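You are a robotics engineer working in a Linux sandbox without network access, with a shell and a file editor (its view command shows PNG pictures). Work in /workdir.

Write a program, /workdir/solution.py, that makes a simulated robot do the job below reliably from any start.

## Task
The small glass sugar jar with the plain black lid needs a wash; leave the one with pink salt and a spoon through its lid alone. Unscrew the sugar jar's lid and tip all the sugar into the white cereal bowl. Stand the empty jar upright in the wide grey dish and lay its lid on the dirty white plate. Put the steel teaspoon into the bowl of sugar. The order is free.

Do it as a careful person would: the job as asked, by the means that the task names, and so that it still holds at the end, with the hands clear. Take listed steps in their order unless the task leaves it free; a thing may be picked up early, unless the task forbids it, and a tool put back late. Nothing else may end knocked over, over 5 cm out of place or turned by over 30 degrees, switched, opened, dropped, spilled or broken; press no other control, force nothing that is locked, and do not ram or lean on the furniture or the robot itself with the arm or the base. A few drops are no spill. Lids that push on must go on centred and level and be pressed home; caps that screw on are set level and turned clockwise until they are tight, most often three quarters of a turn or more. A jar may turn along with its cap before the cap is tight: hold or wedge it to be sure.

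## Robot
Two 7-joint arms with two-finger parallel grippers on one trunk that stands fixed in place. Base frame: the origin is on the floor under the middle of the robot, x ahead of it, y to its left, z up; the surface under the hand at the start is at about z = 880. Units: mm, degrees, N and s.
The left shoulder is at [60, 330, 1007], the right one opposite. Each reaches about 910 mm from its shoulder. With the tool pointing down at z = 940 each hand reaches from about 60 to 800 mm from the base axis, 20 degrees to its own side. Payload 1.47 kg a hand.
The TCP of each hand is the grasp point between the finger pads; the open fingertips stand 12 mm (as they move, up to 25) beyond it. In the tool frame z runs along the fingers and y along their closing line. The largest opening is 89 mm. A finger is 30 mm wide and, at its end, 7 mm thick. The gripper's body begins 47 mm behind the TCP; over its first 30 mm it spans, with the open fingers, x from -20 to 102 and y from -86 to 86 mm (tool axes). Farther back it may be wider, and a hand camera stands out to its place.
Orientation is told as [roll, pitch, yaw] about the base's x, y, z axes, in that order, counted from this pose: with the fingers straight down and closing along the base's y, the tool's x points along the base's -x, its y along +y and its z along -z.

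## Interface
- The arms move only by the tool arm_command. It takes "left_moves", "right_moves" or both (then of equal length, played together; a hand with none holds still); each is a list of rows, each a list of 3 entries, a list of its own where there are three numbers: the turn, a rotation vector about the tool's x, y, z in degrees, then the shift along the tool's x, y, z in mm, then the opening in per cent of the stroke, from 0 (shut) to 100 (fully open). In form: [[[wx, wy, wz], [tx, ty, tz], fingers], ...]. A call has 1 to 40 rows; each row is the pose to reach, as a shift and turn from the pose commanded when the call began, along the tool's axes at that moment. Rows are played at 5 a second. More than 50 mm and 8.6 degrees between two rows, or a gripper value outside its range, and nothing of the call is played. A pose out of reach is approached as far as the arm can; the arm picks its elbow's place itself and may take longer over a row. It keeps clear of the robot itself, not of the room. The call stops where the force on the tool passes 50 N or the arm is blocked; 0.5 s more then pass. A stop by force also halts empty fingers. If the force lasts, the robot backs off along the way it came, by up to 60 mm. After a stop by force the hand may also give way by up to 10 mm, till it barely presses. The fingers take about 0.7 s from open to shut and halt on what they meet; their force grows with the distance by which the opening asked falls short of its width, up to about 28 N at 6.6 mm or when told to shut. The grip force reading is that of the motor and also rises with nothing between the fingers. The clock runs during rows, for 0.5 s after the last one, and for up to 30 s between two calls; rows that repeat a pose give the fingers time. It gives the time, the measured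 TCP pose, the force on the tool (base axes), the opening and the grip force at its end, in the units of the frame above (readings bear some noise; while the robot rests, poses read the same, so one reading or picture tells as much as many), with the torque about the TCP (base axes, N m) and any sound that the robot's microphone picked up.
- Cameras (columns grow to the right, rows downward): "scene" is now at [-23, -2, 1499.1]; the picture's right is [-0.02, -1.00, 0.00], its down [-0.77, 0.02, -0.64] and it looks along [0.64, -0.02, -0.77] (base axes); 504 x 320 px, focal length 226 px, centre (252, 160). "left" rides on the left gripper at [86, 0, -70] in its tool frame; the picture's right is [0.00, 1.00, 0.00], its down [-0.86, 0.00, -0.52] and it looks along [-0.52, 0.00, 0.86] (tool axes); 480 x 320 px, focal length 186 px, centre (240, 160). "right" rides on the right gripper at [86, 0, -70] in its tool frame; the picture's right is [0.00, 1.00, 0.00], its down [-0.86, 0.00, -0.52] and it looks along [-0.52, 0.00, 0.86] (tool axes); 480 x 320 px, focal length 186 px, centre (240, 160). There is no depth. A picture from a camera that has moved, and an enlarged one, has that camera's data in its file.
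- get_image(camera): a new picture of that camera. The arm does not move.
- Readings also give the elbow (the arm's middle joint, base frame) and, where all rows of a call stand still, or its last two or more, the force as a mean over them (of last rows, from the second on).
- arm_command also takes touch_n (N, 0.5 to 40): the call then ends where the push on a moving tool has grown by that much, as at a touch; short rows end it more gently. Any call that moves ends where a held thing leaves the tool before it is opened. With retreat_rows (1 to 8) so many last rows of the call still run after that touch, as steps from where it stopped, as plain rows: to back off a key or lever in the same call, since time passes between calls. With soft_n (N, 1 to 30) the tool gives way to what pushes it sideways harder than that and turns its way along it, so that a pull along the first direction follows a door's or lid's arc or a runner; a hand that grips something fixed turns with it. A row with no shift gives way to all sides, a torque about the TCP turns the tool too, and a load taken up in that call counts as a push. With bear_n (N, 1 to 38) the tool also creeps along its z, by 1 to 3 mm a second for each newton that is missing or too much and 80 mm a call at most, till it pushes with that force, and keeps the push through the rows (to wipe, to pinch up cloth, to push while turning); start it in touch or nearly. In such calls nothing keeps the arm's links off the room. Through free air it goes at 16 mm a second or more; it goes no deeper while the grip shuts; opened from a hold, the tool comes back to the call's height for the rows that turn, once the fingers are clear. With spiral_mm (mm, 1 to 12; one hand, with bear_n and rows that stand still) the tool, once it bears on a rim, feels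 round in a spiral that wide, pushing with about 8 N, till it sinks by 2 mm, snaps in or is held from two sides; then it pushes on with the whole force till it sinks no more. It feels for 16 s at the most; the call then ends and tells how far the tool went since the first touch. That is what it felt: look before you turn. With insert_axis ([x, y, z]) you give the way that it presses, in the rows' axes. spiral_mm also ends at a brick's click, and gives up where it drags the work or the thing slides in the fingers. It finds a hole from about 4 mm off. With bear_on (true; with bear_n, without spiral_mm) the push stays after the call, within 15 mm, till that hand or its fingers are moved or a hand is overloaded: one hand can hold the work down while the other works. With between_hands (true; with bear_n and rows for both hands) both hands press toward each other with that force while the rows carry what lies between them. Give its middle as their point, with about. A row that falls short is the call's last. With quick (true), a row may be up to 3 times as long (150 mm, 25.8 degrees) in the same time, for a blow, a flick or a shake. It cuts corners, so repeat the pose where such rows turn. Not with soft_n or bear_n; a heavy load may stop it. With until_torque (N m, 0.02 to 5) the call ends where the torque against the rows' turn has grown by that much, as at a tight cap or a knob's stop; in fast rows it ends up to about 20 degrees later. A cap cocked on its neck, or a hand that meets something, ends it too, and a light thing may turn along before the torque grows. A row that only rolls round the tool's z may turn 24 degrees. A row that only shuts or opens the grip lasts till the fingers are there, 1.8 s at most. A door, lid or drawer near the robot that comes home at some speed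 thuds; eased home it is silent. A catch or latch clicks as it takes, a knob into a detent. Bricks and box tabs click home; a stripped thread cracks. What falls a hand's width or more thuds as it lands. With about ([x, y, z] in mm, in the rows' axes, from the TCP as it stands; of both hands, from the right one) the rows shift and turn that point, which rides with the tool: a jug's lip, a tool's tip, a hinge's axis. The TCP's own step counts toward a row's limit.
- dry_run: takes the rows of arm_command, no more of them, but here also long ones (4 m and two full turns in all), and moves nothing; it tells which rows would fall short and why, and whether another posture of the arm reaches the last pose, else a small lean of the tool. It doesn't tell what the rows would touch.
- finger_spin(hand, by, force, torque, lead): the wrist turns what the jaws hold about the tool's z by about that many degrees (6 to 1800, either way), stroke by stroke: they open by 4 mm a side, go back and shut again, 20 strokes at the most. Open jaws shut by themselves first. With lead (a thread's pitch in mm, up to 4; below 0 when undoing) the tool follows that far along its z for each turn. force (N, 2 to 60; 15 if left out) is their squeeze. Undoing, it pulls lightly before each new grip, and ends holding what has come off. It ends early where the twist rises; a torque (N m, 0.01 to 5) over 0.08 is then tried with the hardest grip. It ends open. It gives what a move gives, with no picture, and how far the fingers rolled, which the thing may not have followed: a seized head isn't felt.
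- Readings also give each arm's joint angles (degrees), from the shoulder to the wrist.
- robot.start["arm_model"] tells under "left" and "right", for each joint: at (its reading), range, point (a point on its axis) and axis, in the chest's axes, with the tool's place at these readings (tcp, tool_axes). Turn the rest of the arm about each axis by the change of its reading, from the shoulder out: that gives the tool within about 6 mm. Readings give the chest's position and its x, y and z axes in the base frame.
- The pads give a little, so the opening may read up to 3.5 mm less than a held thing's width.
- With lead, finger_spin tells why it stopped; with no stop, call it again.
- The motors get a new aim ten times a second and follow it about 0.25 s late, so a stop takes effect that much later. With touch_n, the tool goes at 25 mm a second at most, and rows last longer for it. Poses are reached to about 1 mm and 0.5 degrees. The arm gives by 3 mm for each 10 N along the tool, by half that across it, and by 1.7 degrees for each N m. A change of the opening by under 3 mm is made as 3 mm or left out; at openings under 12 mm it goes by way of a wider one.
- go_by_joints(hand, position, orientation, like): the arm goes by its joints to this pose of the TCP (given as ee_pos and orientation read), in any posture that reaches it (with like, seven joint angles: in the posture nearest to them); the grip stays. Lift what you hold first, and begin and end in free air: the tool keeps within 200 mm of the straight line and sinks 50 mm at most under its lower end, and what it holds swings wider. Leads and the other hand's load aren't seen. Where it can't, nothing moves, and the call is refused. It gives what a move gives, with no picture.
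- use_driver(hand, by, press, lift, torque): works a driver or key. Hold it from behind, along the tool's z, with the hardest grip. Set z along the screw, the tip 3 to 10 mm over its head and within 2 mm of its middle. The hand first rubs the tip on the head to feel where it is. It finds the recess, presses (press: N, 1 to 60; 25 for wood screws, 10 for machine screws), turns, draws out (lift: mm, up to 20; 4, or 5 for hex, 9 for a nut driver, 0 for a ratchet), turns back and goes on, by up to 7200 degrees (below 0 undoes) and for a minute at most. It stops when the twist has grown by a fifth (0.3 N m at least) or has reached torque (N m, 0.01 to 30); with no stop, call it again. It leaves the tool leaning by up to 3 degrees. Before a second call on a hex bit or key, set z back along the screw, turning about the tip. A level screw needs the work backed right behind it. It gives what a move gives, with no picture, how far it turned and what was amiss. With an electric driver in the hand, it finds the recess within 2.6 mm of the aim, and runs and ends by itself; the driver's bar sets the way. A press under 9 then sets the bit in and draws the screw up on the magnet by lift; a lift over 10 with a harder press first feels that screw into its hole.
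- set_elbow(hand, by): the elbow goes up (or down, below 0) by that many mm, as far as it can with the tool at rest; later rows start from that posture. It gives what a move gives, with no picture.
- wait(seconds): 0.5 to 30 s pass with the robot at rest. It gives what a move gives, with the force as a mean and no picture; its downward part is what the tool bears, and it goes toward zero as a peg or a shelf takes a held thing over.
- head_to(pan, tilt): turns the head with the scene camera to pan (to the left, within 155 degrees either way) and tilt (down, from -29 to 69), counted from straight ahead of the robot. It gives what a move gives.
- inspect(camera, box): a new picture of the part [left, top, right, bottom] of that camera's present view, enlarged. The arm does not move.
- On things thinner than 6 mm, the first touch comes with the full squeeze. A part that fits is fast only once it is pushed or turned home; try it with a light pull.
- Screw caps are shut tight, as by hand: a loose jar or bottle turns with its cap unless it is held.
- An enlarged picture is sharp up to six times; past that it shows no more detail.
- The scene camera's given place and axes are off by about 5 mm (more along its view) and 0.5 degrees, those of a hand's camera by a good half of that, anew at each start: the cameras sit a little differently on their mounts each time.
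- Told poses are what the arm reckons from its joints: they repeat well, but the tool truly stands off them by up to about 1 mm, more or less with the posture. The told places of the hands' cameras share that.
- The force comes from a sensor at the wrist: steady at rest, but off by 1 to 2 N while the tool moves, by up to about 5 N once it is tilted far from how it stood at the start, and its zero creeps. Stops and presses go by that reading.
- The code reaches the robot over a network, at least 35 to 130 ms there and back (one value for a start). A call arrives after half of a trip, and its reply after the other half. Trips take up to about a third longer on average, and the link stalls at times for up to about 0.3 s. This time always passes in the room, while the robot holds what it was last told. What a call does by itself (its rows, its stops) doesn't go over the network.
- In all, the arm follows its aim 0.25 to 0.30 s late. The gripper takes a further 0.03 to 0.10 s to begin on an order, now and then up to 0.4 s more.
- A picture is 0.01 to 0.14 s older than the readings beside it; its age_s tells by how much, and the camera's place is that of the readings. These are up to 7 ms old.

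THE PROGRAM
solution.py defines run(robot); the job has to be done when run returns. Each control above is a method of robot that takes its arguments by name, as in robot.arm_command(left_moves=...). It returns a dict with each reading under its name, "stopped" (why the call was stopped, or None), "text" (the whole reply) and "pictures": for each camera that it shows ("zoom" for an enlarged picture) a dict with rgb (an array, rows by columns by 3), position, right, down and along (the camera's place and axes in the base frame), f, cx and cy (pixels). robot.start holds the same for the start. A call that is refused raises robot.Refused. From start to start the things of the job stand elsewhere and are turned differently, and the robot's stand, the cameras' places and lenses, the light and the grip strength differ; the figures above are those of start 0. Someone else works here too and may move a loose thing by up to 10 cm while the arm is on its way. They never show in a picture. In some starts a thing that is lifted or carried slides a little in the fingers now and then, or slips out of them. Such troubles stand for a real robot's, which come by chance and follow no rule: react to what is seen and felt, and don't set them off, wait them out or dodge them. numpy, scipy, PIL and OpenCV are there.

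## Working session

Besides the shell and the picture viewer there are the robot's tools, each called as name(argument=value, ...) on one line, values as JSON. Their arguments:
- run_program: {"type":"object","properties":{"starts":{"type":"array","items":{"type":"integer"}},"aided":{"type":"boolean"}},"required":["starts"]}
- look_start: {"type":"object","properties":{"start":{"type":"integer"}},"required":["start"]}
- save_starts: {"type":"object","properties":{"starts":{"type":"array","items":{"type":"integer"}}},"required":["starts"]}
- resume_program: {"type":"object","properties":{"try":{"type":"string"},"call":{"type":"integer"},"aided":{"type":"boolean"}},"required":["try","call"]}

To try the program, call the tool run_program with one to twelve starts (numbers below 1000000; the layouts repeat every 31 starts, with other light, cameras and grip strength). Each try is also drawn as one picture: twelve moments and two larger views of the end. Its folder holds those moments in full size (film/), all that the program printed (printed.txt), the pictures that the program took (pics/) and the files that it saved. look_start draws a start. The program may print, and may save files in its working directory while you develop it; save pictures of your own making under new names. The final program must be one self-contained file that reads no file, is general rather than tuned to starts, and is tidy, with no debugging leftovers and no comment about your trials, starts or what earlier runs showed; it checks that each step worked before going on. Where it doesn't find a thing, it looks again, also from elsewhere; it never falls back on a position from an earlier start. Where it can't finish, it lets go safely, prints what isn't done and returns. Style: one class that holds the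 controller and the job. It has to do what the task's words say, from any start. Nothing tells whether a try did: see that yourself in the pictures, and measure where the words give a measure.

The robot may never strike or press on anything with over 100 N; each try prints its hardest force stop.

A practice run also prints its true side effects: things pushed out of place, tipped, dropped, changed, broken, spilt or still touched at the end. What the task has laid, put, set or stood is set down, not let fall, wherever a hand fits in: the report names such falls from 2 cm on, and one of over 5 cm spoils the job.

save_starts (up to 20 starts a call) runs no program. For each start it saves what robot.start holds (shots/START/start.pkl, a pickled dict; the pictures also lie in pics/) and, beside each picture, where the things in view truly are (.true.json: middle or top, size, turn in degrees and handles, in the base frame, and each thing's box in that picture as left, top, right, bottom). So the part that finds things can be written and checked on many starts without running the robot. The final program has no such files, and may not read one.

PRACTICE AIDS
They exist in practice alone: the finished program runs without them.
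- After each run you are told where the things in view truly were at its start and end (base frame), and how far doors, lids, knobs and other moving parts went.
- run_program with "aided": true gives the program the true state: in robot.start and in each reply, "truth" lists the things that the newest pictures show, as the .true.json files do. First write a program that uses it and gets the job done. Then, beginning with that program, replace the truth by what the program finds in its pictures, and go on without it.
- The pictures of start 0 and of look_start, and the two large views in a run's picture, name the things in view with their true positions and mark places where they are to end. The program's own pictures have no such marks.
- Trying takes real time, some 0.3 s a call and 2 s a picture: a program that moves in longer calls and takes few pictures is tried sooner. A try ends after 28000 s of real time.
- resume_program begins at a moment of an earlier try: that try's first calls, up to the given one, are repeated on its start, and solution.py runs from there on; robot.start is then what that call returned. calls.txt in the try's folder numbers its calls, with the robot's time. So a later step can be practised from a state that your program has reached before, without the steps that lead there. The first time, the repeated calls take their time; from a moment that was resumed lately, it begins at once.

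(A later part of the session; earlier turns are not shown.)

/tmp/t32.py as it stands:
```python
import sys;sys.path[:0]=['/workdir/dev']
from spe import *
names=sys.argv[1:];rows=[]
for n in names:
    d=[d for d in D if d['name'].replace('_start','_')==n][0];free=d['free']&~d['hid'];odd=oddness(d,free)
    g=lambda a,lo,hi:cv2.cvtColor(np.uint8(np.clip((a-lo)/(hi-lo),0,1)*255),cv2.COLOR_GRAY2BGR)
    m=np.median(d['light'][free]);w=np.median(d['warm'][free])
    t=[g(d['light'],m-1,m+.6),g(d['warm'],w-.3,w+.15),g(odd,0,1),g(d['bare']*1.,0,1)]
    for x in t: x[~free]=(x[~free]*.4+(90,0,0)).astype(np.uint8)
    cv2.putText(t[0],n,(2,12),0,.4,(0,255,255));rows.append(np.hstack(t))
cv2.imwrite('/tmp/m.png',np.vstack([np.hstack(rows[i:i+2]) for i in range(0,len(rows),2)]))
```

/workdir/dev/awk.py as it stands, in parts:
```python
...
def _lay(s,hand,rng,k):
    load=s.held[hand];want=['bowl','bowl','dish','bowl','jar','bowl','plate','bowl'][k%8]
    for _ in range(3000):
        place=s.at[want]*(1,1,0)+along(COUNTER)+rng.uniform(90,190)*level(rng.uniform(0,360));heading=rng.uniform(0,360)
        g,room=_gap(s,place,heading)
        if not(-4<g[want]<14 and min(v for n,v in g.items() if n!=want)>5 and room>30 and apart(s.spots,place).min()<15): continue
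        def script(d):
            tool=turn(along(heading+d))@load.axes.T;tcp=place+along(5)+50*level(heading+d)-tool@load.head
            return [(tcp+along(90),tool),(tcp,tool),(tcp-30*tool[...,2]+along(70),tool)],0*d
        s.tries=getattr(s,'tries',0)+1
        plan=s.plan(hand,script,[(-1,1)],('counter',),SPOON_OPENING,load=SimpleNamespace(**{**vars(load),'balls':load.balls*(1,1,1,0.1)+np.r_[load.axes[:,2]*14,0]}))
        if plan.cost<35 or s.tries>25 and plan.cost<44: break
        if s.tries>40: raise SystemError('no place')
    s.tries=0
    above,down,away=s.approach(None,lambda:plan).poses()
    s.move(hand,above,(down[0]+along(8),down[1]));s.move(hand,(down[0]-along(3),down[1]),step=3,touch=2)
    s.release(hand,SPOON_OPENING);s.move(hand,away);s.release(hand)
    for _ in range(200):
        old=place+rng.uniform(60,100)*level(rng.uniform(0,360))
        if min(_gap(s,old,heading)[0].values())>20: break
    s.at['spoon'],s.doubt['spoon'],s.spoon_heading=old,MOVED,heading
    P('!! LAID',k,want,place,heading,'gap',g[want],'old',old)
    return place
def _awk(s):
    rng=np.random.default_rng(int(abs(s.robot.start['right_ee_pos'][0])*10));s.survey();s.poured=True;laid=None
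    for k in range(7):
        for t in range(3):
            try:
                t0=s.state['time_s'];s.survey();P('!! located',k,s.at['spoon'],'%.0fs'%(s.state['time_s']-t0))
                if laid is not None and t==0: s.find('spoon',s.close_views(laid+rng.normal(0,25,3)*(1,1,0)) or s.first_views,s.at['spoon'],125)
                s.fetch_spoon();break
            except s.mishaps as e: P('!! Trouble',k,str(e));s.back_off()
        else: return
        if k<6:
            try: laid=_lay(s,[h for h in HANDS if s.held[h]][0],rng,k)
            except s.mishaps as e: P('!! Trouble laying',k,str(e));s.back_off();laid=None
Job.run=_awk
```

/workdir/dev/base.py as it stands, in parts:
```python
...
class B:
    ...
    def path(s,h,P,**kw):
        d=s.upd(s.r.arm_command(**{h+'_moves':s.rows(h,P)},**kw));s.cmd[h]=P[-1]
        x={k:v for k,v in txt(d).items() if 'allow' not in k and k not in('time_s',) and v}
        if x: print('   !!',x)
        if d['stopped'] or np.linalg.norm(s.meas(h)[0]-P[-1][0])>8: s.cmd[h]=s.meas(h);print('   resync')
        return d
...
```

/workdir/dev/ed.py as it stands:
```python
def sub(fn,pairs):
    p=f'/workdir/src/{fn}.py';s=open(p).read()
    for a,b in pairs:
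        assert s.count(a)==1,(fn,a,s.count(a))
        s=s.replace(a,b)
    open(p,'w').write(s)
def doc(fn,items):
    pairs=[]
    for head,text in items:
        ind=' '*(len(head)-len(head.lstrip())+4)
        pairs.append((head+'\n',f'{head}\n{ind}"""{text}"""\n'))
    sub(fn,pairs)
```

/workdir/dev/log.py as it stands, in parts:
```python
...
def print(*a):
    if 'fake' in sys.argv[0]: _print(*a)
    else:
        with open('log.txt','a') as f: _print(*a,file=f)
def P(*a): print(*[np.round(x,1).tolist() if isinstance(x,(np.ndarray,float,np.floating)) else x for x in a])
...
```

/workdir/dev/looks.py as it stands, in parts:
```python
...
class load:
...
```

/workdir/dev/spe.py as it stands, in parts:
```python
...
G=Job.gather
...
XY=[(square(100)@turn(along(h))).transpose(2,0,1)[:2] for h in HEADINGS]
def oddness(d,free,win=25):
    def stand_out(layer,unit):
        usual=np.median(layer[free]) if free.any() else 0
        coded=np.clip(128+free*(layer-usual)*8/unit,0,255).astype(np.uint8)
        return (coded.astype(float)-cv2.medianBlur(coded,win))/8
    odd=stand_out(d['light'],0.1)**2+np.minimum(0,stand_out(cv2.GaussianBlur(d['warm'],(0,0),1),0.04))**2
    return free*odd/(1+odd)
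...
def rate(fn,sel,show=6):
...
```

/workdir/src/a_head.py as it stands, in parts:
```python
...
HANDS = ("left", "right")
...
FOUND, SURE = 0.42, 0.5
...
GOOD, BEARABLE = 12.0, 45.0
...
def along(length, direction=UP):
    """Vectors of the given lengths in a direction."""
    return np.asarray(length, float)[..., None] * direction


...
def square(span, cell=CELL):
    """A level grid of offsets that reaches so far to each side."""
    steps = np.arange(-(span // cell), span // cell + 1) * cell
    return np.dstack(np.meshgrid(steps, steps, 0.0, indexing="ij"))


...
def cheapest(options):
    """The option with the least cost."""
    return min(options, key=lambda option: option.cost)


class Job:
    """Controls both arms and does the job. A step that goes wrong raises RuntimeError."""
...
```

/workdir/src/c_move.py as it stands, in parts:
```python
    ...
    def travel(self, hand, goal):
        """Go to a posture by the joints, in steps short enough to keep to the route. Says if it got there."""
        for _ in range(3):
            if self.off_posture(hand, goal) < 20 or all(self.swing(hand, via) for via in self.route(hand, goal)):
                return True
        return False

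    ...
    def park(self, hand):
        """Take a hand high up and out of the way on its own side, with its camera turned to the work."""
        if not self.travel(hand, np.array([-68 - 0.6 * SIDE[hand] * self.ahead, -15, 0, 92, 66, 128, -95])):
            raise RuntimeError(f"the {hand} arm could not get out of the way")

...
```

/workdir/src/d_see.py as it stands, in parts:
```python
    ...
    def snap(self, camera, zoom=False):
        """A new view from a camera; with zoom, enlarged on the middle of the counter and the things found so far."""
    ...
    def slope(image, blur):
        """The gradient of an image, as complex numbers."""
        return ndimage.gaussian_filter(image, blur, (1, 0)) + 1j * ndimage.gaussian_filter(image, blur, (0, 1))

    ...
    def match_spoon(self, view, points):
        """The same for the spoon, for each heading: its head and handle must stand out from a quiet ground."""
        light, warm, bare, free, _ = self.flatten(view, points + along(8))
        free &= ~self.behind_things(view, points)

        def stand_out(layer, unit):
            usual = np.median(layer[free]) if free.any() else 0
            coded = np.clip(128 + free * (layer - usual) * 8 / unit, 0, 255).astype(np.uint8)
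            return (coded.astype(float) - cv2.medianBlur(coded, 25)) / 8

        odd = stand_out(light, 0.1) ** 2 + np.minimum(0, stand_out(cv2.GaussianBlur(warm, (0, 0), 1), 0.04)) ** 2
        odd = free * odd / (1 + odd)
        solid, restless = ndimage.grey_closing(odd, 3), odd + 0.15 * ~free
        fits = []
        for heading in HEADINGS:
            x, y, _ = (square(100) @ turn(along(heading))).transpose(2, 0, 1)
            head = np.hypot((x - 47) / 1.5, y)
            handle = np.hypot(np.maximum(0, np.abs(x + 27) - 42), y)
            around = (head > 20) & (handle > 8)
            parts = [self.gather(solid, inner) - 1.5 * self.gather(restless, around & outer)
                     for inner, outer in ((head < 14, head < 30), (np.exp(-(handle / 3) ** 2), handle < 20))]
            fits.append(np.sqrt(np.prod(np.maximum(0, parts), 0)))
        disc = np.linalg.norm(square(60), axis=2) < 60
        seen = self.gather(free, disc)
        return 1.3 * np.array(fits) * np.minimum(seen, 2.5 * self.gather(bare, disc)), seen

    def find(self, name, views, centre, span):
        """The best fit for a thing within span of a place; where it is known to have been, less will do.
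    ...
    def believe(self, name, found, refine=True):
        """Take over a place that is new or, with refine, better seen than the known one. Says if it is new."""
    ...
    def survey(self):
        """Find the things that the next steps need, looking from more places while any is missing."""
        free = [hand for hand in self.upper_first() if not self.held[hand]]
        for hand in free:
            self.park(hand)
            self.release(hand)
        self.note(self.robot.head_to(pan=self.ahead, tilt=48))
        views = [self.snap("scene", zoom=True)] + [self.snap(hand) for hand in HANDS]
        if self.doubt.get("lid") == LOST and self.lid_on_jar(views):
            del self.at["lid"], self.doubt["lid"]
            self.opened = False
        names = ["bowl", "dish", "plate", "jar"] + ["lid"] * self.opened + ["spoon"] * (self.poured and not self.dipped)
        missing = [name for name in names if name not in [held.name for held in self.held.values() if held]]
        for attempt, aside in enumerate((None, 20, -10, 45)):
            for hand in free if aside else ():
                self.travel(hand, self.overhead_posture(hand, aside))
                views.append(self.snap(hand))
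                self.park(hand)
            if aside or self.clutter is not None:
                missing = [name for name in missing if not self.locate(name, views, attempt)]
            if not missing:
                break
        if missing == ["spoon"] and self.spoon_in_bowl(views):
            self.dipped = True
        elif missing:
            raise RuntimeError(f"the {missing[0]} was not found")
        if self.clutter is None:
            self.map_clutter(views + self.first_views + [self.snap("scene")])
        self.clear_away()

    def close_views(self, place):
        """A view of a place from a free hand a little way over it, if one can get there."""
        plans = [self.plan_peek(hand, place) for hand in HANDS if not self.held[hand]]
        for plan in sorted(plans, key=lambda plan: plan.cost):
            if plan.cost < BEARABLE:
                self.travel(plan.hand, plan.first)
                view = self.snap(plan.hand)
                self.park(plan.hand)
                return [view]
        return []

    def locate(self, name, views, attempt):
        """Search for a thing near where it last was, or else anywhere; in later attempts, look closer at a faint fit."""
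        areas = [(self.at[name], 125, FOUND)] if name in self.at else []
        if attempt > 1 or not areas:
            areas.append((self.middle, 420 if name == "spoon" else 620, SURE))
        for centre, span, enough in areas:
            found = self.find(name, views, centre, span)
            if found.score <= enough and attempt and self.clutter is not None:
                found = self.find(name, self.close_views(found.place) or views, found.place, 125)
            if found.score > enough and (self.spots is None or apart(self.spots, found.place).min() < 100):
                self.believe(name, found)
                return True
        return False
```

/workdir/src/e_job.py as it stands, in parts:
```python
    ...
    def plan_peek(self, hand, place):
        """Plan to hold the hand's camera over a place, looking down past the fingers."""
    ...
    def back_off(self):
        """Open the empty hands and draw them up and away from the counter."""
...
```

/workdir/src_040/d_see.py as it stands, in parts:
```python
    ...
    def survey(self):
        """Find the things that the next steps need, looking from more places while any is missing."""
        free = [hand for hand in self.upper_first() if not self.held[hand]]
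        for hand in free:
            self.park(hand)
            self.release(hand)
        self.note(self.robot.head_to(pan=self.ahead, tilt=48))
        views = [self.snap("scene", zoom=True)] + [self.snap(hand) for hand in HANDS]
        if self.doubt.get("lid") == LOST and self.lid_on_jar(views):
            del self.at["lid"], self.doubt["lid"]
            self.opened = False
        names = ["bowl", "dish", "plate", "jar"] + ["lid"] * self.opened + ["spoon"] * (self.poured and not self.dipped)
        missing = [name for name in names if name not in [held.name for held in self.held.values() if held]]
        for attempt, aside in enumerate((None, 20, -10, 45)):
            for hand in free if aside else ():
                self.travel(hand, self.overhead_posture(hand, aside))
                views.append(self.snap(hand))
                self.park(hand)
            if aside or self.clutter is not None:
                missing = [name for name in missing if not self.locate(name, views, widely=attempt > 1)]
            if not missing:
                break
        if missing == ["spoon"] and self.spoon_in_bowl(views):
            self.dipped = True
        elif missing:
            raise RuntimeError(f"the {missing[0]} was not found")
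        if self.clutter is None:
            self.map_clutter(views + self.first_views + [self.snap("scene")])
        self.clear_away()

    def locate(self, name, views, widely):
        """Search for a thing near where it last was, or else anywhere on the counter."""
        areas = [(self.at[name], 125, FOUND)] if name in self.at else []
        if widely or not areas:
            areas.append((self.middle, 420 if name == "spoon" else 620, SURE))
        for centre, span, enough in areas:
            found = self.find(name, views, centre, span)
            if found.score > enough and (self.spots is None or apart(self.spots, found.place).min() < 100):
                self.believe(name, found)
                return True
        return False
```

View /tmp/m.png

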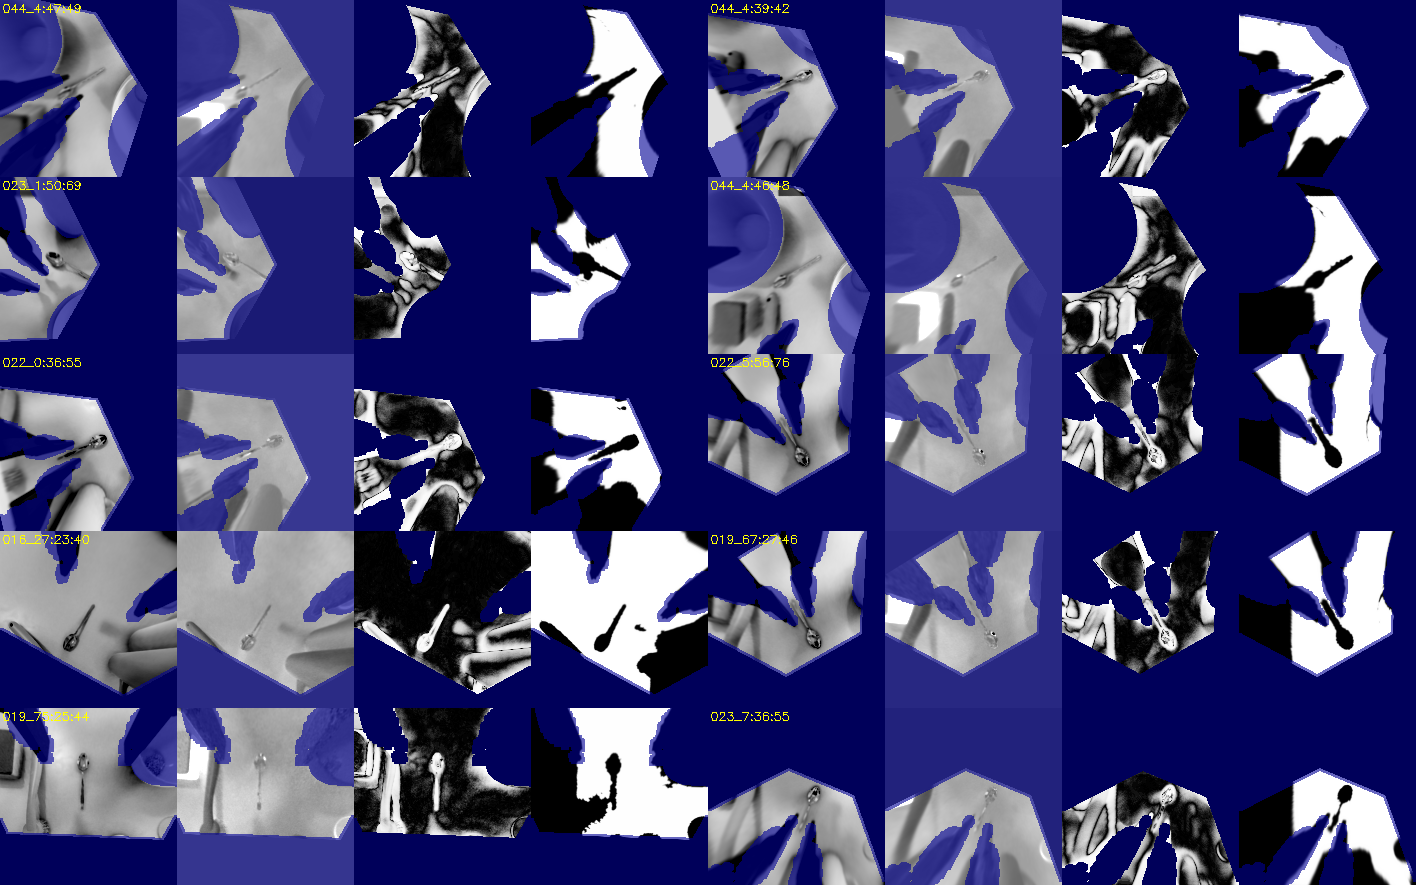

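```bash
cd /workdir && cat > dev/spf.py <<'E'
from spe import *
from scipy import fft
N=256
def K(fn):
    ks=[np.asarray(fn(x,y),np.float32) for x,y in XY];return fft.rfft2(np.array([k[::-1,::-1]/np.abs(k).sum() for k in ks]),(N,N))
hd=lambda x,y:np.hypot((x-47)/1.5,y);hl=lambda x,y:np.hypot(np.maximum(0,np.abs(x+27)-42),y)
def ar(x,y,a=20,b=8): return (hd(x,y)>a)&(hl(x,y)>b)
KH,KL=K(lambda x,y:hd(x,y)<14),K(lambda x,y:np.exp(-(hl(x,y)/3)**2))
KHO,KLO=K(lambda x,y:ar(x,y)&(hd(x,y)<30)),K(lambda x,y:ar(x,y)&(hl(x,y)<20))
KS=[K(lambda x,y:ar(x,y,21,10)&((hd(x,y)<32)|(hl(x,y)<22))&(y*s>0)) for s in(1,-1)]
def C(im,k): return fft.irfft2(fft.rfft2(im.astype(np.float32),(N,N))*k,(N,N))[:,40:217,40:217]
DISC=np.linalg.norm(square(60),axis=2)<60
def make(kind='odd',win=25,t=.05,pen=1.5,hid=.15,norm=1.,side=0,close=3,gain=1.3,blur=.7,wide=0):
    def fn(d):
        free=d['free']&~d['hid'];seen=G(free,DISC)
        g=np.abs(Job.slope(d['light'],blur))*d['size'];g2=(g/t)**2+(np.abs(Job.slope(d['warm'],1.2))*d['size']/(t*.4))**2*0
        rough=free*g2/(1+g2)
        if kind=='odd': solid=rest=oddness(d,free,win)
        elif kind=='rough': solid=rest=rough
        elif kind=='both':
            o=oddness(d,free,win);solid=rest=np.minimum(o,ndimage.maximum_filter(rough,3))
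        elif kind=='both2':
            o=oddness(d,free,win);solid=rest=o*ndimage.gaussian_filter(ndimage.maximum_filter(rough,5),1)
        elif kind=='bare':
            o=oddness(d,free,win);solid=rest=o*(1-wide*d['bare'])
        solid=ndimage.grey_closing(solid,close);rest=rest+hid*~free
        parts=[C(solid,i)/(np.maximum(norm,C(free,i)) if norm<1 else 1)-pen*C(rest,o) for i,o in((KH,KHO),(KL,KLO))]
        fit=gain*np.sqrt(np.prod(np.maximum(0,parts),0))
        if side:
            b=d['bare']*free+.5*~free;fit=fit*np.minimum(1,np.minimum(C(b,KS[0]),C(b,KS[1]))*side)*seen
        else: fit=fit*np.minimum(seen,2.5*G(d['bare'],DISC))
        return fit,seen
    return fn
if __name__=='__main__':
    for a in sys.argv[2:]:
        f=eval(f'make({a})');f.__name__=a;rate(f,{'c':close,'f':far}[sys.argv[1][0]],int(sys.argv[1][1:] or 0))
E
export OMP_NUM_THREADS=1 OPENBLAS_NUM_THREADS=1; cd dev
time (python spf.py c "" "win=13" "'rough'" "'rough',t=.03" "'rough',t=.08,close=5" > /tmp/a.txt & python spf.py c "'both'" "'both2'" "'both2',t=.08" "'bare',wide=.8" "side=1.5" > /tmp/b.txt; wait); cat /tmp/a.txt /tmp/b.txt
```

```text
 139 true p10/50 near 0.23/0.37 free 0.36/0.48 false p50/95/max 0.23/0.32/0.38 true<.42: 57, true<false: 5, true<flip: 4
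win=13 139 true p10/50 near 0.29/0.42 free 0.41/0.54 false p50/95/max 0.26/0.38/0.42 true<.42: 29, true<false: 3, true<flip: 4
'rough' 139 true p10/50 near 0.26/0.33 free 0.30/0.39 false p50/95/max 0.25/0.36/0.48 true<.42: 103, true<false: 19, true<flip: 11
'rough',t=.03 139 true p10/50 near 0.20/0.27 free 0.23/0.31 false p50/95/max 0.24/0.36/0.46 true<.42: 135, true<false: 40, true<flip: 39
'rough',t=.08,close=5 139 true p10/50 near 0.29/0.39 free 0.35/0.43 false p50/95/max 0.25/0.35/0.48 true<.42: 65, true<false: 7, true<flip: 12
'both' 139 true p10/50 near 0.29/0.40 free 0.39/0.50 false p50/95/max 0.24/0.32/0.43 true<.42: 41, true<false: 4, true<flip: 4
'both2' 139 true p10/50 near 0.28/0.41 free 0.38/0.50 false p50/95/max 0.24/0.32/0.42 true<.42: 44, true<false: 4, true<flip: 3
'both2',t=.08 139 true p10/50 near 0.26/0.41 free 0.35/0.47 false p50/95/max 0.22/0.32/0.40 true<.42: 51, true<false: 4, true<flip: 5
'bare',wide=.8 139 true p10/50 near 0.36/0.50 free 0.45/0.60 false p50/95/max 0.24/0.39/0.47 true<.42: 17, true<false: 2, true<flip: 1
side=1.5 139 true p10/50 near 0.18/0.37 free 0.33/0.48 false p50/95/max 0.19/0.25/0.32 true<.42: 60, true<false: 5, true<flip: 7
real	1m36.612s
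user	2m32.770s
sys	0m32.036s
```

```bash
cd /workdir/dev; export OMP_NUM_THREADS=1 OPENBLAS_NUM_THREADS=1
time (python spf.py c4 "'bare',wide=.8,side=1.5" "'bare',wide=.8,side=2" "'bare',wide=.6,side=1.5,win=17" "'bare',wide=.8,side=1.5,norm=.6" "'bare',wide=.8,side=1.5,norm=.6,win=17,close=5" "'bare',wide=.8,side=1.7,norm=.6,pen=2"  > /tmp/a.txt & python spf.py f "" "'bare',wide=.8,side=1.5" "'bare',wide=.5,side=1.5"  "side=1.5" > /tmp/b.txt; wait); cat /tmp/a.txt /tmp/b.txt
```

```text
'bare',wide=.8,side=1.5 139 true p10/50 near 0.30/0.48 free 0.43/0.60 false p50/95/max 0.14/0.29/0.45 true<.42: 22, true<false: 2, true<flip: 2
   low 022_3:39:59=0.12 044_26:29:32=0.12 016_3:28:48=0.13 044_4:62:63=0.15
   false 023_1:39:60=0.45 017_55:38:59=0.43 016_27:23:40=0.40 023_1:40:61=0.37
'bare',wide=.8,side=2 139 true p10/50 near 0.36/0.48 free 0.45/0.60 false p50/95/max 0.17/0.38/0.47 true<.42: 18, true<false: 2, true<flip: 2
   low 044_4:62:63=0.15 022_3:39:59=0.16 044_26:29:32=0.16 016_3:28:48=0.18
   false 016_27:23:40=0.47 023_1:39:60=0.45 017_55:38:59=0.43 017_32:26:45=0.41
'bare',wide=.6,side=1.5,win=17 139 true p10/50 near 0.30/0.44 free 0.43/0.58 false p50/95/max 0.15/0.28/0.40 true<.42: 24, true<false: 2, true<flip: 3
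   low 044_26:29:32=0.12 022_3:39:59=0.12 016_3:28:48=0.13 017_43:32:54=0.15
   false 023_1:39:60=0.40 017_55:38:59=0.38 016_27:23:40=0.38 023_1:40:61=0.30
'bare',wide=.8,side=1.5,norm=.6 139 true p10/50 near 0.32/0.50 free 0.46/0.60 false p50/95/max 0.20/0.37/0.48 true<.42: 14, true<false: 2, true<flip: 4
   low 022_3:39:59=0.12 016_3:28:48=0.13 017_43:32:54=0.17 044_26:29:32=0.20
   false 017_55:38:59=0.48 023_1:39:60=0.45 016_27:23:40=0.43 017_32:26:45=0.39
'bare',wide=.8,side=1.5,norm=.6,win=17,close=5 139 true p10/50 near 0.34/0.52 free 0.49/0.62 false p50/95/max 0.21/0.38/0.50 true<.42: 13, true<false: 1, true<flip: 4
   low 022_3:39:59=0.12 016_3:28:48=0.14 017_43:32:54=0.18 044_26:29:32=0.21
   false 017_55:38:59=0.50 023_1:39:60=0.47 016_27:23:40=0.43 017_32:26:45=0.40
'bare',wide=.8,side=1.7,norm=.6,pen=2 139 true p10/50 near 0.31/0.46 free 0.42/0.56 false p50/95/max 0.18/0.31/0.44 true<.42: 27, true<false: 4, true<flip: 4
   low 022_3:39:59=0.11 016_3:28:48=0.12 017_43:32:54=0.15 044_26:29:32=0.18
   false 016_27:23:40=0.44 016_27:24:42=0.38 017_55:38:59=0.37 016_11:25:43=0.37
 230 true p10/50 near 0.00/0.19 free 0.32/0.52 false p50/95/max 0.23/0.30/0.39 true<.42: 151, true<false: 85, true<flip: 78
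'bare',wide=.8,side=1.5 230 true p10/50 near 0.00/0.09 free 0.16/0.50 false p50/95/max 0.17/0.23/0.30 true<.42: 166, true<false: 90, true<flip: 90
'bare',wide=.5,side=1.5 230 true p10/50 near 0.00/0.10 free 0.18/0.51 false p50/95/max 0.16/0.23/0.27 true<.42: 164, true<false: 89, true<flip: 88
side=1.5 230 true p10/50 near 0.00/0.11 free 0.17/0.52 false p50/95/max 0.17/0.23/0.28 true<.42: 160, true<false: 92, true<flip: 89
real	2m35.720s
user	4m6.920s
sys	0m52.055s
```

```bash
cd /workdir; python /tmp/t32.py 023_1:39:60 017_55:38:59 017_32:26:45 023_1:40:61 022_3:39:59 016_3:28:48 017_43:32:54 044_26:29:32 044_4:62:63 044_13:19:23 2>&1 | tail -1; cd dev;  export OMP_NUM_THREADS=1 OPENBLAS_NUM_THREADS=1
time (python spf.py c4 "'bare',wide=.6" "'bare',wide=.6,win=17,norm=.7"  "'bare',wide=.7,win=21,norm=.7,side=2.5" > /tmp/a.txt & python spf.py f "'bare',wide=.6" "'bare',wide=.6,win=17,norm=.7" > /tmp/b.txt; wait); cat /tmp/a.txt /tmp/b.txt; python - <<'E'
import pickle
print([d['name'] for d in pickle.load(open('/tmp/spd.pkl','rb')) if '044_start13' in d['name'] and not d['far']])
E
```

```text
IndexError: list index out of range
'bare',wide=.6 139 true p10/50 near 0.32/0.45 free 0.43/0.56 false p50/95/max 0.23/0.36/0.44 true<.42: 23, true<false: 2, true<flip: 1
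   low 044_4:62:63=0.14 044_26:29:32=0.20 044_26:20:24=0.29 044_4:11:16=0.32
   false 016_27:23:40=0.44 019_67:27:46=0.40 023_1:39:60=0.39 017_55:38:59=0.37
'bare',wide=.6,win=17,norm=.7 139 true p10/50 near 0.38/0.50 free 0.46/0.58 false p50/95/max 0.31/0.42/0.49 true<.42: 13, true<false: 4, true<flip: 1
   low 044_4:62:63=0.23 044_26:29:32=0.29 016_3:28:48=0.33 044_4:47:49=0.33
   false 023_7:36:55=0.49 017_43:32:54=0.49 016_27:24:42=0.47 016_27:23:40=0.46
'bare',wide=.7,win=21,norm=.7,side=2.5 139 true p10/50 near 0.40/0.51 free 0.47/0.59 false p50/95/max 0.26/0.42/0.49 true<.42: 12, true<false: 3, true<flip: 3
   low 022_3:39:59=0.19 044_4:62:63=0.22 016_3:28:48=0.22 017_43:32:54=0.29
   false 016_27:23:40=0.49 016_27:24:42=0.47 017_55:38:59=0.45 023_1:39:60=0.43
'bare',wide=.6 230 true p10/50 near 0.00/0.15 free 0.30/0.51 false p50/95/max 0.24/0.31/0.42 true<.42: 158, true<false: 84, true<flip: 79
'bare',wide=.6,win=17,norm=.7 230 true p10/50 near 0.00/0.21 free 0.30/0.53 false p50/95/max 0.25/0.36/0.46 true<.42: 152, true<false: 87, true<flip: 80
['044_start13:9:14', '044_start13:10:15', '044_start13:17:22', '044_start13:19:25']
real	1m9.150s
user	1m51.130s
sys	0m24.345s
```

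View /tmp/m.png

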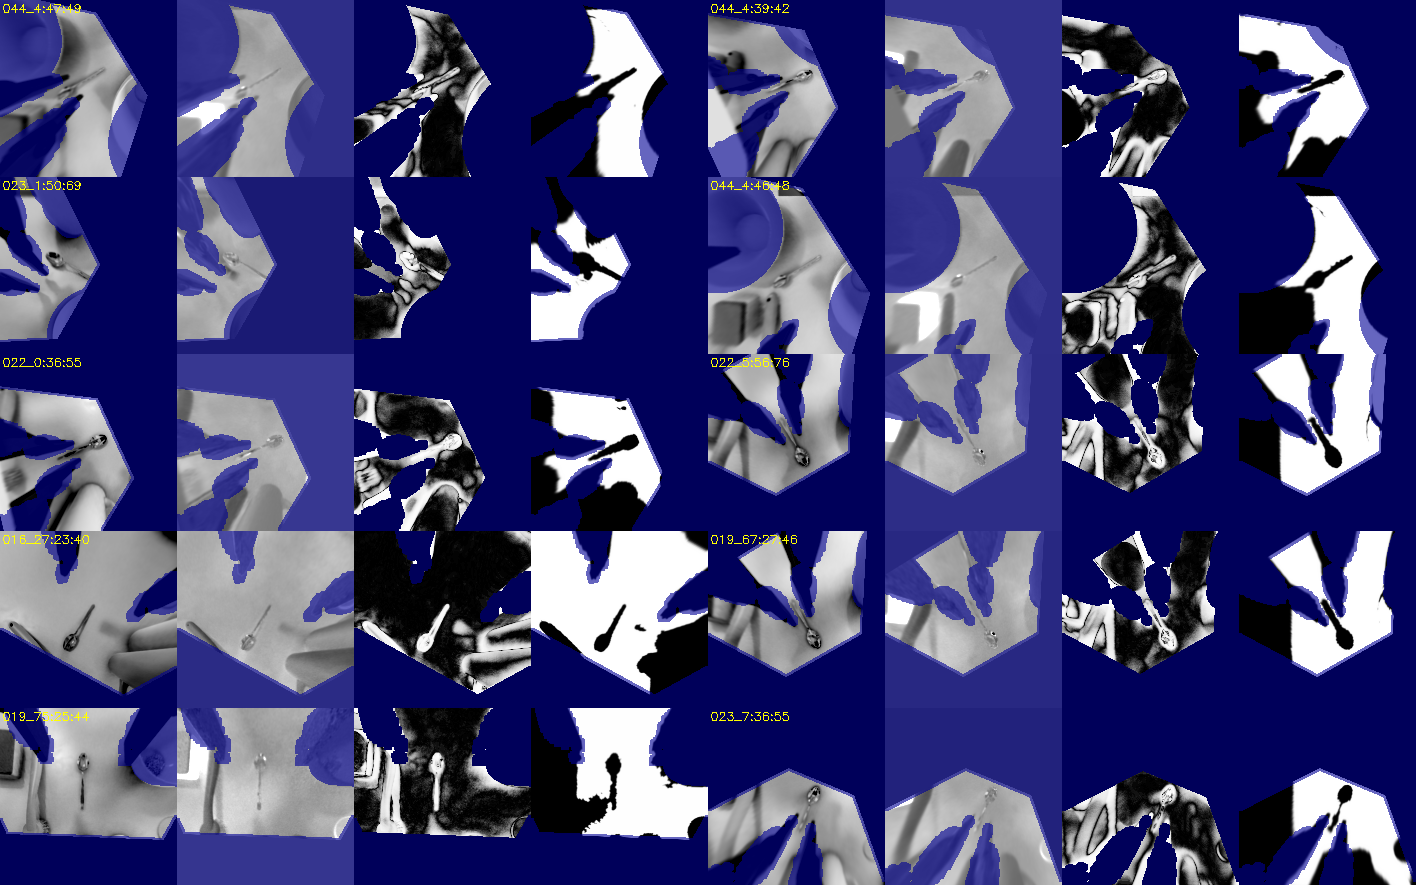

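```bash
cd /workdir; python /tmp/t32.py 023_1:39:60 017_55:38:59 017_32:26:45 023_1:40:61 022_3:39:59 016_3:28:48 044_4:62:63 044_13:19:25 2>&1 | tail -1
```

```text
(no output)
```

View /tmp/m.png

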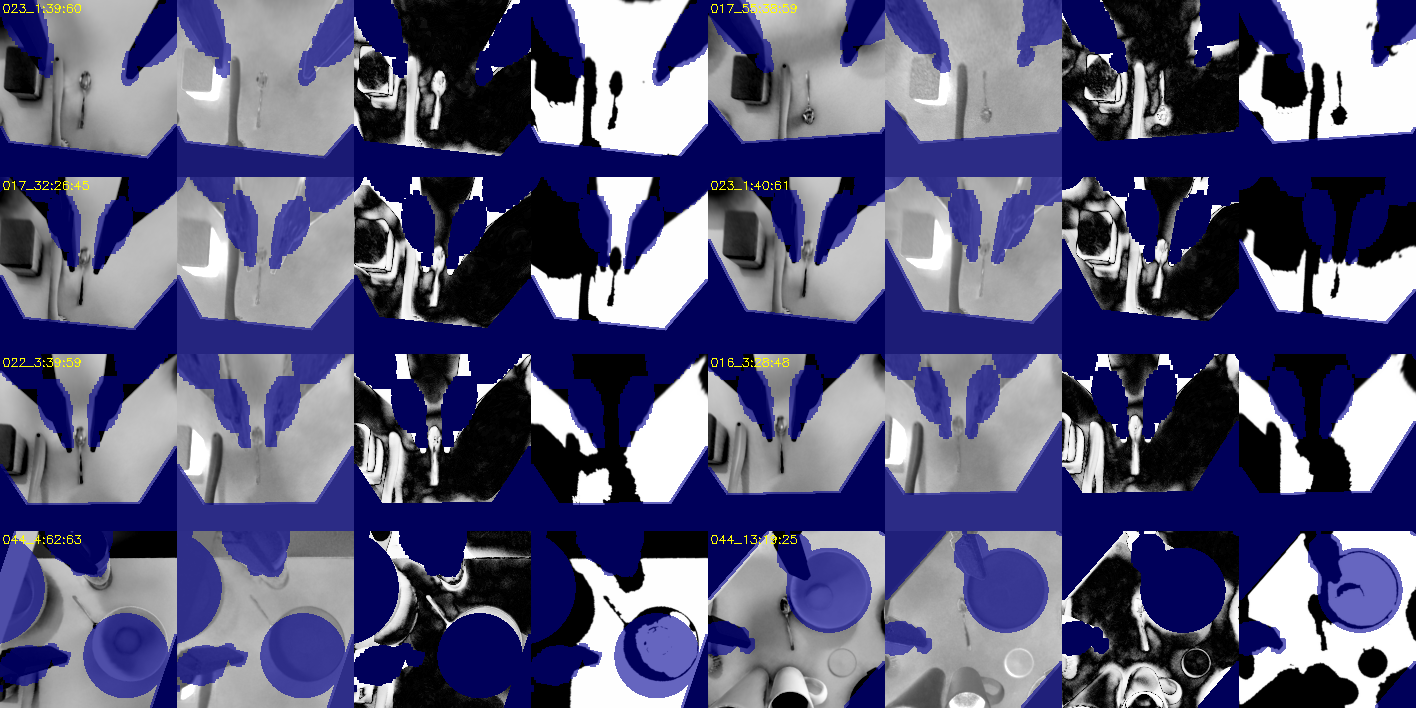

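```bash
cd /workdir/dev; export OMP_NUM_THREADS=1 OPENBLAS_NUM_THREADS=1
cat > /tmp/t33.py <<'E'
import sys;sys.path[:0]=['/workdir/dev']
import spf
from spf import *
sel={'c':close,'f':lambda d:d['far'] and d['near']>70}[sys.argv[1]]
for a,b in((8,20),(7,16),(6.5,14)):
    spf.KLO=K(lambda x,y:ar(x,y,20,a)&(hl(x,y)<b));f=make('bare',wide=.6);f.__name__=f'{a}-{b}';R=rate(f,sel,0)
    print([f'{r[3]}={r[0]:.2f}/{r[1]:.2f}' for r in R if r[3] in('044_13:19:25','044_13:17:22','044_4:35:38','016_27:23:40')])
E
python /tmp/t33.py c > /tmp/a.txt & python /tmp/t33.py f > /tmp/b.txt; wait; cat /tmp/a.txt /tmp/b.txt
```

```text
8-20 139 true p10/50 near 0.32/0.45 free 0.43/0.56 false p50/95/max 0.23/0.36/0.44 true<.42: 23, true<false: 2, true<flip: 1
['016_27:23:40=0.73/0.44', '044_13:17:22=0.40/0.22', '044_13:19:25=0.50/0.22', '044_4:35:38=0.59/0.12']
7-16 139 true p10/50 near 0.33/0.45 free 0.41/0.53 false p50/95/max 0.21/0.31/0.42 true<.42: 27, true<false: 2, true<flip: 1
['016_27:23:40=0.71/0.42', '044_13:17:22=0.37/0.18', '044_13:19:25=0.49/0.19', '044_4:35:38=0.54/0.12']
6.5-14 139 true p10/50 near 0.32/0.44 free 0.39/0.51 false p50/95/max 0.19/0.27/0.39 true<.42: 36, true<false: 2, true<flip: 1
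['016_27:23:40=0.69/0.39', '044_13:17:22=0.35/0.15', '044_13:19:25=0.48/0.18', '044_4:35:38=0.50/0.12']Traceback (most recent call last):
  File "/tmp/t33.py", line 6, in <module>
    spf.KLO=K(lambda x,y:ar(x,y,20,a)&(hl(x,y)<b));f=make('bare',wide=.6);f.__name__=f'{a}-{b}';R=rate(f,sel,0)
                                                                                                  ~~~~^^^^^^^^^
  File "/workdir/dev/spe.py", line 34, in rate
    print(fn.__name__,len(R),'true p10/50 near %.2f/%.2f free %.2f/%.2f'%(*np.percentile(a[n,0],[10,50]),*np.percentile(a[~n,0],[10,50])),'false p50/95/max %.2f/%.2f/%.2f'%tuple(np.percentile(a[:,1],[50,95,100])),'true<.42: %d, true<false: %d, true<flip: %d'%((a[:,0]<.42).sum(),(a[:,0]<a[:,1]).sum(),(a[:,0]<a[:,2]).sum()))
                                                                           ~~~~~~~~~~~~~^^^^^^^^^^^^^^^^
    return _quantile_unchecked(
        a, q, axis, out, overwrite_input, method, keepdims, weights)
    return _ureduce(a,
                    func=_quantile_ureduce_func,
    ...<5 lines>...
                    overwrite_input=overwrite_input,
                    method=method)
    r = func(a, **kwargs)
    result = _quantile(arr,
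                       quantiles=q,
    ...<2 lines>...
                       out=out,
                       weights=wgt)
    slices_having_nans = np.isnan(arr[-1, ...])
                                  ~~~^^^^^^^^^
IndexError: index -1 is out of bounds for axis 0 with size 0
```

```bash
cd /workdir && PYTHONPATH=dev python - <<'E'
from ed import *
s=open('src/d_see.py').read()
i=s.index('    def close_views(self, place):');j=s.index('            found = self.find(name, self.close_views(found.place) or views')
j=s.index('\n',j)+1
s=s[:i]+'''    def locate(self, name, views, widely):
        """Search for a thing near where it last was, or else anywhere on the counter."""
        areas = [(self.at[name], 125, FOUND)] if name in self.at else []
        if widely or not areas:
            areas.append((self.middle, 420 if name == "spoon" else 620, SURE))
        for centre, span, enough in areas:
            found = self.find(name, views, centre, span)
'''+s[j:]
open('src/d_see.py','w').write(s)
sub('d_see',[
('''if not self.locate(name, views, attempt)]''','''if not self.locate(name, views, widely=attempt > 1)]'''),
('''        elif missing:
            raise RuntimeError(f"the {missing[0]} was not found")
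''','''        elif missing and not (missing == ["spoon"] and self.peek_for_spoon(views)):
            raise RuntimeError(f"the {missing[0]} was not found")
'''),
('''        odd = free * odd / (1 + odd)
''','''        odd = free * odd / (1 + odd) * (1 - 0.6 * bare)  # Shadows on bare counter count for less.
'''),
('''                self.believe(name, found)
                return True
        return False
''','''                self.believe(name, found)
                return True
        return False

    def peek_for_spoon(self, views):
        """Look for the spoon from close by: where the views show its likeliest trace, and where it last was."""
        places = [self.find("spoon", views, self.middle, 420).place]
        if "spoon" in self.at:
            places += [self.find("spoon", views, self.at["spoon"], 125).place, self.at["spoon"]]
        finds = []
        for place in places:
            plan = cheapest(self.plan_peek(hand, place) for hand in HANDS)
            if plan.cost < BEARABLE:
                self.travel(plan.hand, plan.first)
                finds.append(self.find("spoon", [self.snap(plan.hand)], place, 125))
                self.park(plan.hand)
        finds = [found for found in finds if found.score > FOUND]
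        if finds:
            self.believe("spoon", max(finds, key=lambda found: found.score))
        return bool(finds)
'''),
])
s=open('dev/awk.py').read()
s=s.replace("s.find('spoon',s.close_views(laid+rng.normal(0,25,3)*(1,1,0)) or s.first_views,s.at['spoon'],125)","pass")
s=s.replace("        for t in range(3):\n","        for t in range(4):\n")
s=s.replace("except s.mishaps as e: P('!! Trouble laying',k,str(e));s.back_off();laid=None","except s.mishaps as e:\n                P('!! Trouble laying',k,str(e));s.back_off();laid=None\n                if any(s.held.values()): return")
s=s.replace("load=SimpleNamespace(**{**vars(load),'balls':load.balls*(1,1,1,0.1)+np.r_[load.axes[:,2]*14,0]}))","load=SimpleNamespace(**{**vars(load),'balls':load.balls*(1,1,1,0.3)+np.r_[load.axes[:,2]*12,0]}))")
s=s.replace("return [(tcp+along(90),tool),(tcp,tool)","return [(tcp+along(110),tool),(tcp,tool)")
open('dev/awk.py','w').write(s)
E
grep -n "missing" src/d_see.py; python dev/build.py log aid awk && python -c "import solution"
```

```text
270:        """Find the things that the next steps need, looking from more places while any is missing."""
281:        missing = [name for name in names if name not in [held.name for held in self.held.values() if held]]
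288:                missing = [name for name in missing if not self.locate(name, views, widely=attempt > 1)]
289:            if not missing:
291:        if missing == ["spoon"] and self.spoon_in_bowl(views):
293:        elif missing and not (missing == ["spoon"] and self.peek_for_spoon(views)):
294:            raise RuntimeError(f"the {missing[0]} was not found")
```

run_program(starts=[4,13,26,10], aided=true)

```text
start 4: the program ran to its end; ended at 738 s after 440 calls; force stops 0; side effects: teaspoon is still touched; picture: runs/045_start4/film.png
truly, at the start (base frame, mm): sugar jar middle [294.0, -153.0, 932.0], turned -144.0 degrees; cereal bowl middle [476.0, -91.0, 914.0], turned 161.0 degrees; pasta bowl middle [341.0, -376.0, 902.0], turned -102.0 degrees; sugar jar lid middle [294.0, -153.0, 981.0], turned -144.0 degrees; lunch plate middle [547.0, 165.0, 890.0], turned -19.0 degrees; teaspoon middle [623.0, -137.0, 887.0], turned -106.0 degrees; lid middle [530.0, 338.0, 996.0], turned -60.0 degrees
truly, at the end (base frame, mm): sugar jar middle [294.0, -153.0, 932.0], turned -144.0 degrees; cereal bowl middle [476.0, -91.0, 914.0], turned 161.0 degrees; pasta bowl middle [341.0, -376.0, 902.0], turned -102.0 degrees; sugar jar lid middle [294.0, -153.0, 981.0], turned -144.0 degrees; lunch plate middle [547.0, 165.0, 890.0], turned -19.0 degrees; teaspoon middle [427.0, -194.0, 910.0], turned 10.0 degrees; sponge middle [550.0, -405.0, 896.0]; tea drawer middle [469.0, 0.0, 754.0], slid to 0.0 (shut 0.0, open 420.0); dish brush middle [625.0, -328.0, 900.0], turned 1.0 degrees; cutlery drawer middle [467.0, -500.0, 752.0], slid to 0.0 (shut 0.0, open 420.0); latte mug middle [775.0, -225.0, 947.0], turned -75.0 degrees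; mug middle [772.0, -110.0, 927.0], turned 105.0 degrees; lid middle [530.0, 338.0, 996.0], turned -60.0 degrees; plastic beaker middle [645.0, -504.0, 943.0], turned -90.0 degrees; plastic beaker middle [645.0, -504.0, 977.0], turned -90.0 degrees; kettle switch middle [743.0, 62.0, 918.0], turned to 0.0 degrees (shut 0.0, open 14.0)
truly, parts that move: toaster browning dial turns from 0 (shut) to 250 (open) degrees: 100 at the start, 100 to 100 on the way, 100 at the end; toaster lever slides from 0 (shut) to 76 (open) mm: -0 at the start, -0 to -0 on the way, -0 at the end; spray bottle trigger turns from 0 (shut) to 20 (open) degrees: -0 at the start, -0 to -0 on the way, -0 at the end; kettle switch turns from 0 (shut) to 14 (open) degrees: 0 at the start, 0 to 0 on the way, 0 at the end; tea drawer slides from 0 (shut) to 420 (open) mm: 0 at the start, 0 to 0 on the way, 0 at the end; kettle lid turns from 0 (shut) to 82 (open) degrees: -0 at the start, -0 to -0 on the way, -0 at the end; cutlery drawer slides from 0 (shut) to 420 (open) mm: 0 at the start, 0 to 0 on the way, 0 at the end; utensil drawer slides from 0 (shut) to 420 (open) mm: 0 at the start, 0 to 0 on the way, 0 at the end

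start 13: the program ran to its end; ended at 531 s after 341 calls; force stops 0; side effects: teaspoon is still touched; picture: runs/045_start13/film.png
truly, at the start (base frame, mm): sugar jar middle [439.0, -113.0, 932.0], turned -142.0 degrees; cereal bowl middle [713.0, -53.0, 914.0], turned 44.0 degrees; pasta bowl middle [495.0, -548.0, 902.0], turned 12.0 degrees; sugar jar lid middle [439.0, -113.0, 981.0], turned -142.0 degrees; lunch plate middle [755.0, 200.0, 890.0], turned -90.0 degrees; teaspoon middle [758.0, -219.0, 887.0], turned 178.0 degrees; lid middle [680.0, 338.0, 996.0], turned -60.0 degrees
truly, at the end (base frame, mm): sugar jar middle [439.0, -113.0, 932.0], turned -142.0 degrees; cereal bowl middle [712.0, -50.0, 914.0], turned 43.0 degrees; pasta bowl middle [495.0, -548.0, 902.0], turned 12.0 degrees; sugar jar lid middle [439.0, -113.0, 981.0], turned -142.0 degrees; lunch plate middle [755.0, 200.0, 890.0], turned -90.0 degrees; teaspoon middle [588.0, 49.0, 911.0], turned -33.0 degrees; tea drawer middle [619.0, 0.0, 754.0], slid to 0.0 (shut 0.0, open 420.0); juice box middle [680.0, 338.0, 939.0], turned -60.0 degrees; kettle switch middle [893.0, 62.0, 918.0], turned to 0.0 degrees (shut 0.0, open 14.0); mug middle [922.0, -110.0, 927.0], turned 105.0 degrees; slice of bread middle [549.0, 459.0, 893.0]; bread plate middle [550.0, 460.0, 890.0], turned -90.0 degrees; tumbler middle [935.0, 265.0, 926.0], turned -90.0 degrees; kettle middle [990.0, 86.0, 994.0], turned -90.0 degrees; kettle base middle [990.0, 118.0, 891.0], turned -90.0 degrees; latte mug middle [925.0, -225.0, 947.0], turned -75.0 degrees
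truly, parts that move: spray bottle trigger turns from 0 (shut) to 20 (open) degrees: -0 at the start, -0 to -0 on the way, -0 at the end; kettle switch turns from 0 (shut) to 14 (open) degrees: 0 at the start, 0 to 0 on the way, 0 at the end; tea drawer slides from 0 (shut) to 420 (open) mm: 0 at the start, 0 to 0 on the way, 0 at the end; kettle lid turns from 0 (shut) to 82 (open) degrees: -0 at the start, -0 to -0 on the way, -0 at the end; toaster browning dial turns from 0 (shut) to 250 (open) degrees: 100 at the start, 100 to 100 on the way, 100 at the end; cutlery drawer slides from 0 (shut) to 420 (open) mm: 0 at the start, 0 to 0 on the way, 0 at the end; utensil drawer slides from 0 (shut) to 420 (open) mm: 0 at the start, 0 to 0 on the way, 0 at the end; toaster lever slides from 0 (shut) to 76 (open) mm: -0 at the start, -0 to -0 on the way, -0 at the end

start 26: the program ran to its end; ended at 182 s after 137 calls; force stops 0; side effects: cereal bowl was pushed out of place; teaspoon is still touched; picture: runs/045_start26/film.png
truly, at the start (base frame, mm): sugar jar middle [303.0, -10.0, 932.0], turned 152.0 degrees; cereal bowl middle [511.0, 95.0, 914.0], turned -71.0 degrees; pasta bowl middle [435.0, -436.0, 902.0], turned 80.0 degrees; sugar jar lid middle [303.0, -10.0, 981.0], turned 152.0 degrees; lunch plate middle [512.0, 318.0, 890.0], turned -90.0 degrees; teaspoon middle [635.0, -53.0, 887.0], turned 1.0 degrees; sponge middle [550.0, -255.0, 896.0]; lid middle [530.0, 488.0, 996.0], turned -60.0 degrees
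truly, at the end (base frame, mm): sugar jar middle [303.0, -10.0, 932.0], turned 152.0 degrees; cereal bowl middle [510.0, 147.0, 914.0], turned -93.0 degrees; pasta bowl middle [435.0, -436.0, 902.0], turned 80.0 degrees; sugar jar lid middle [303.0, -10.0, 981.0], turned 152.0 degrees; lunch plate middle [512.0, 318.0, 890.0], turned -90.0 degrees; teaspoon middle [377.0, 163.0, 901.0], turned 149.0 degrees; tea drawer middle [469.0, 150.0, 754.0], slid to 0.0 (shut 0.0, open 420.0); juice box middle [530.0, 488.0, 939.0], turned -60.0 degrees; kettle switch middle [743.0, 213.0, 918.0], turned to 0.0 degrees (shut 0.0, open 14.0); steel pot clip middle [705.0, -537.0, 1259.0], turned -90.0 degrees; frother plunger middle [705.0, -564.0, 1232.0], turned -90.0 degrees; mug middle [772.0, 40.0, 927.0], turned 105.0 degrees; cutlery caddy middle [717.0, -568.0, 1212.0], turned -90.0 degrees; plastic spoon middle [741.0, -554.0, 1234.0], turned 10.0 degrees; dish brush middle [625.0, -178.0, 900.0], turned 1.0 degrees; sponge middle [550.0, -255.0, 896.0]
truly, parts that move: kettle lid turns from 0 (shut) to 82 (open) degrees: -0 at the start, -0 to -0 on the way, -0 at the end; spray bottle trigger turns from 0 (shut) to 20 (open) degrees: -0 at the start, -0 to -0 on the way, -0 at the end; kettle switch turns from 0 (shut) to 14 (open) degrees: 0 at the start, 0 to 0 on the way, 0 at the end; tea drawer slides from 0 (shut) to 420 (open) mm: 0 at the start, 0 to 0 on the way, 0 at the end; cutlery drawer slides from 0 (shut) to 420 (open) mm: 0 at the start, 0 to 0 on the way, 0 at the end

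start 10: the program ran to its end; ended at 334 s after 219 calls; force stops 0; side effects: pasta bowl was pushed out of place; teaspoon is still touched; picture: runs/045_start10/film.png
truly, at the start (base frame, mm): sugar jar middle [528.0, 34.0, 932.0], turned 84.0 degrees; cereal bowl middle [465.0, 253.0, 914.0], turned -170.0 degrees; pasta bowl middle [441.0, -250.0, 902.0], turned 86.0 degrees; sugar jar lid middle [528.0, 34.0, 981.0], turned 84.0 degrees; lunch plate middle [697.0, 277.0, 890.0], turned -86.0 degrees; teaspoon middle [656.0, -24.0, 887.0], turned -58.0 degrees
truly, at the end (base frame, mm): sugar jar middle [528.0, 36.0, 932.0], turned 85.0 degrees; cereal bowl middle [464.0, 258.0, 915.0], turned -171.0 degrees; pasta bowl middle [563.0, -108.0, 902.0], turned 19.0 degrees; sugar jar lid middle [528.0, 36.0, 981.0], turned 85.0 degrees; lunch plate middle [697.0, 277.0, 890.0], turned -86.0 degrees; teaspoon middle [460.0, 152.0, 908.0], turned 51.0 degrees; tea drawer middle [569.0, 100.0, 754.0], slid to 0.0 (shut 0.0, open 420.0); juice box middle [630.0, 438.0, 939.0], turned -60.0 degrees; lid middle [630.0, 438.0, 996.0], turned -60.0 degrees; kettle switch middle [843.0, 163.0, 918.0], turned to 0.0 degrees (shut 0.0, open 14.0); slice of bread middle [499.0, 560.0, 893.0]; bread plate middle [500.0, 560.0, 890.0], turned -90.0 degrees
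truly, parts that move: kettle lid turns from 0 (shut) to 82 (open) degrees: -0 at the start, -0 to -0 on the way, -0 at the end; kettle switch turns from 0 (shut) to 14 (open) degrees: 0 at the start, 0 to 0 on the way, 0 at the end; toaster browning dial turns from 0 (shut) to 250 (open) degrees: 100 at the start, 100 to 100 on the way, 100 at the end; tea drawer slides from 0 (shut) to 420 (open) mm: 0 at the start, 0 to 0 on the way, 0 at the end; cutlery drawer slides from 0 (shut) to 420 (open) mm: 0 at the start, 0 to 0 on the way, 0 at the end; utensil drawer slides from 0 (shut) to 420 (open) mm: 0 at the start, 0 to 0 on the way, 0 at the end
```

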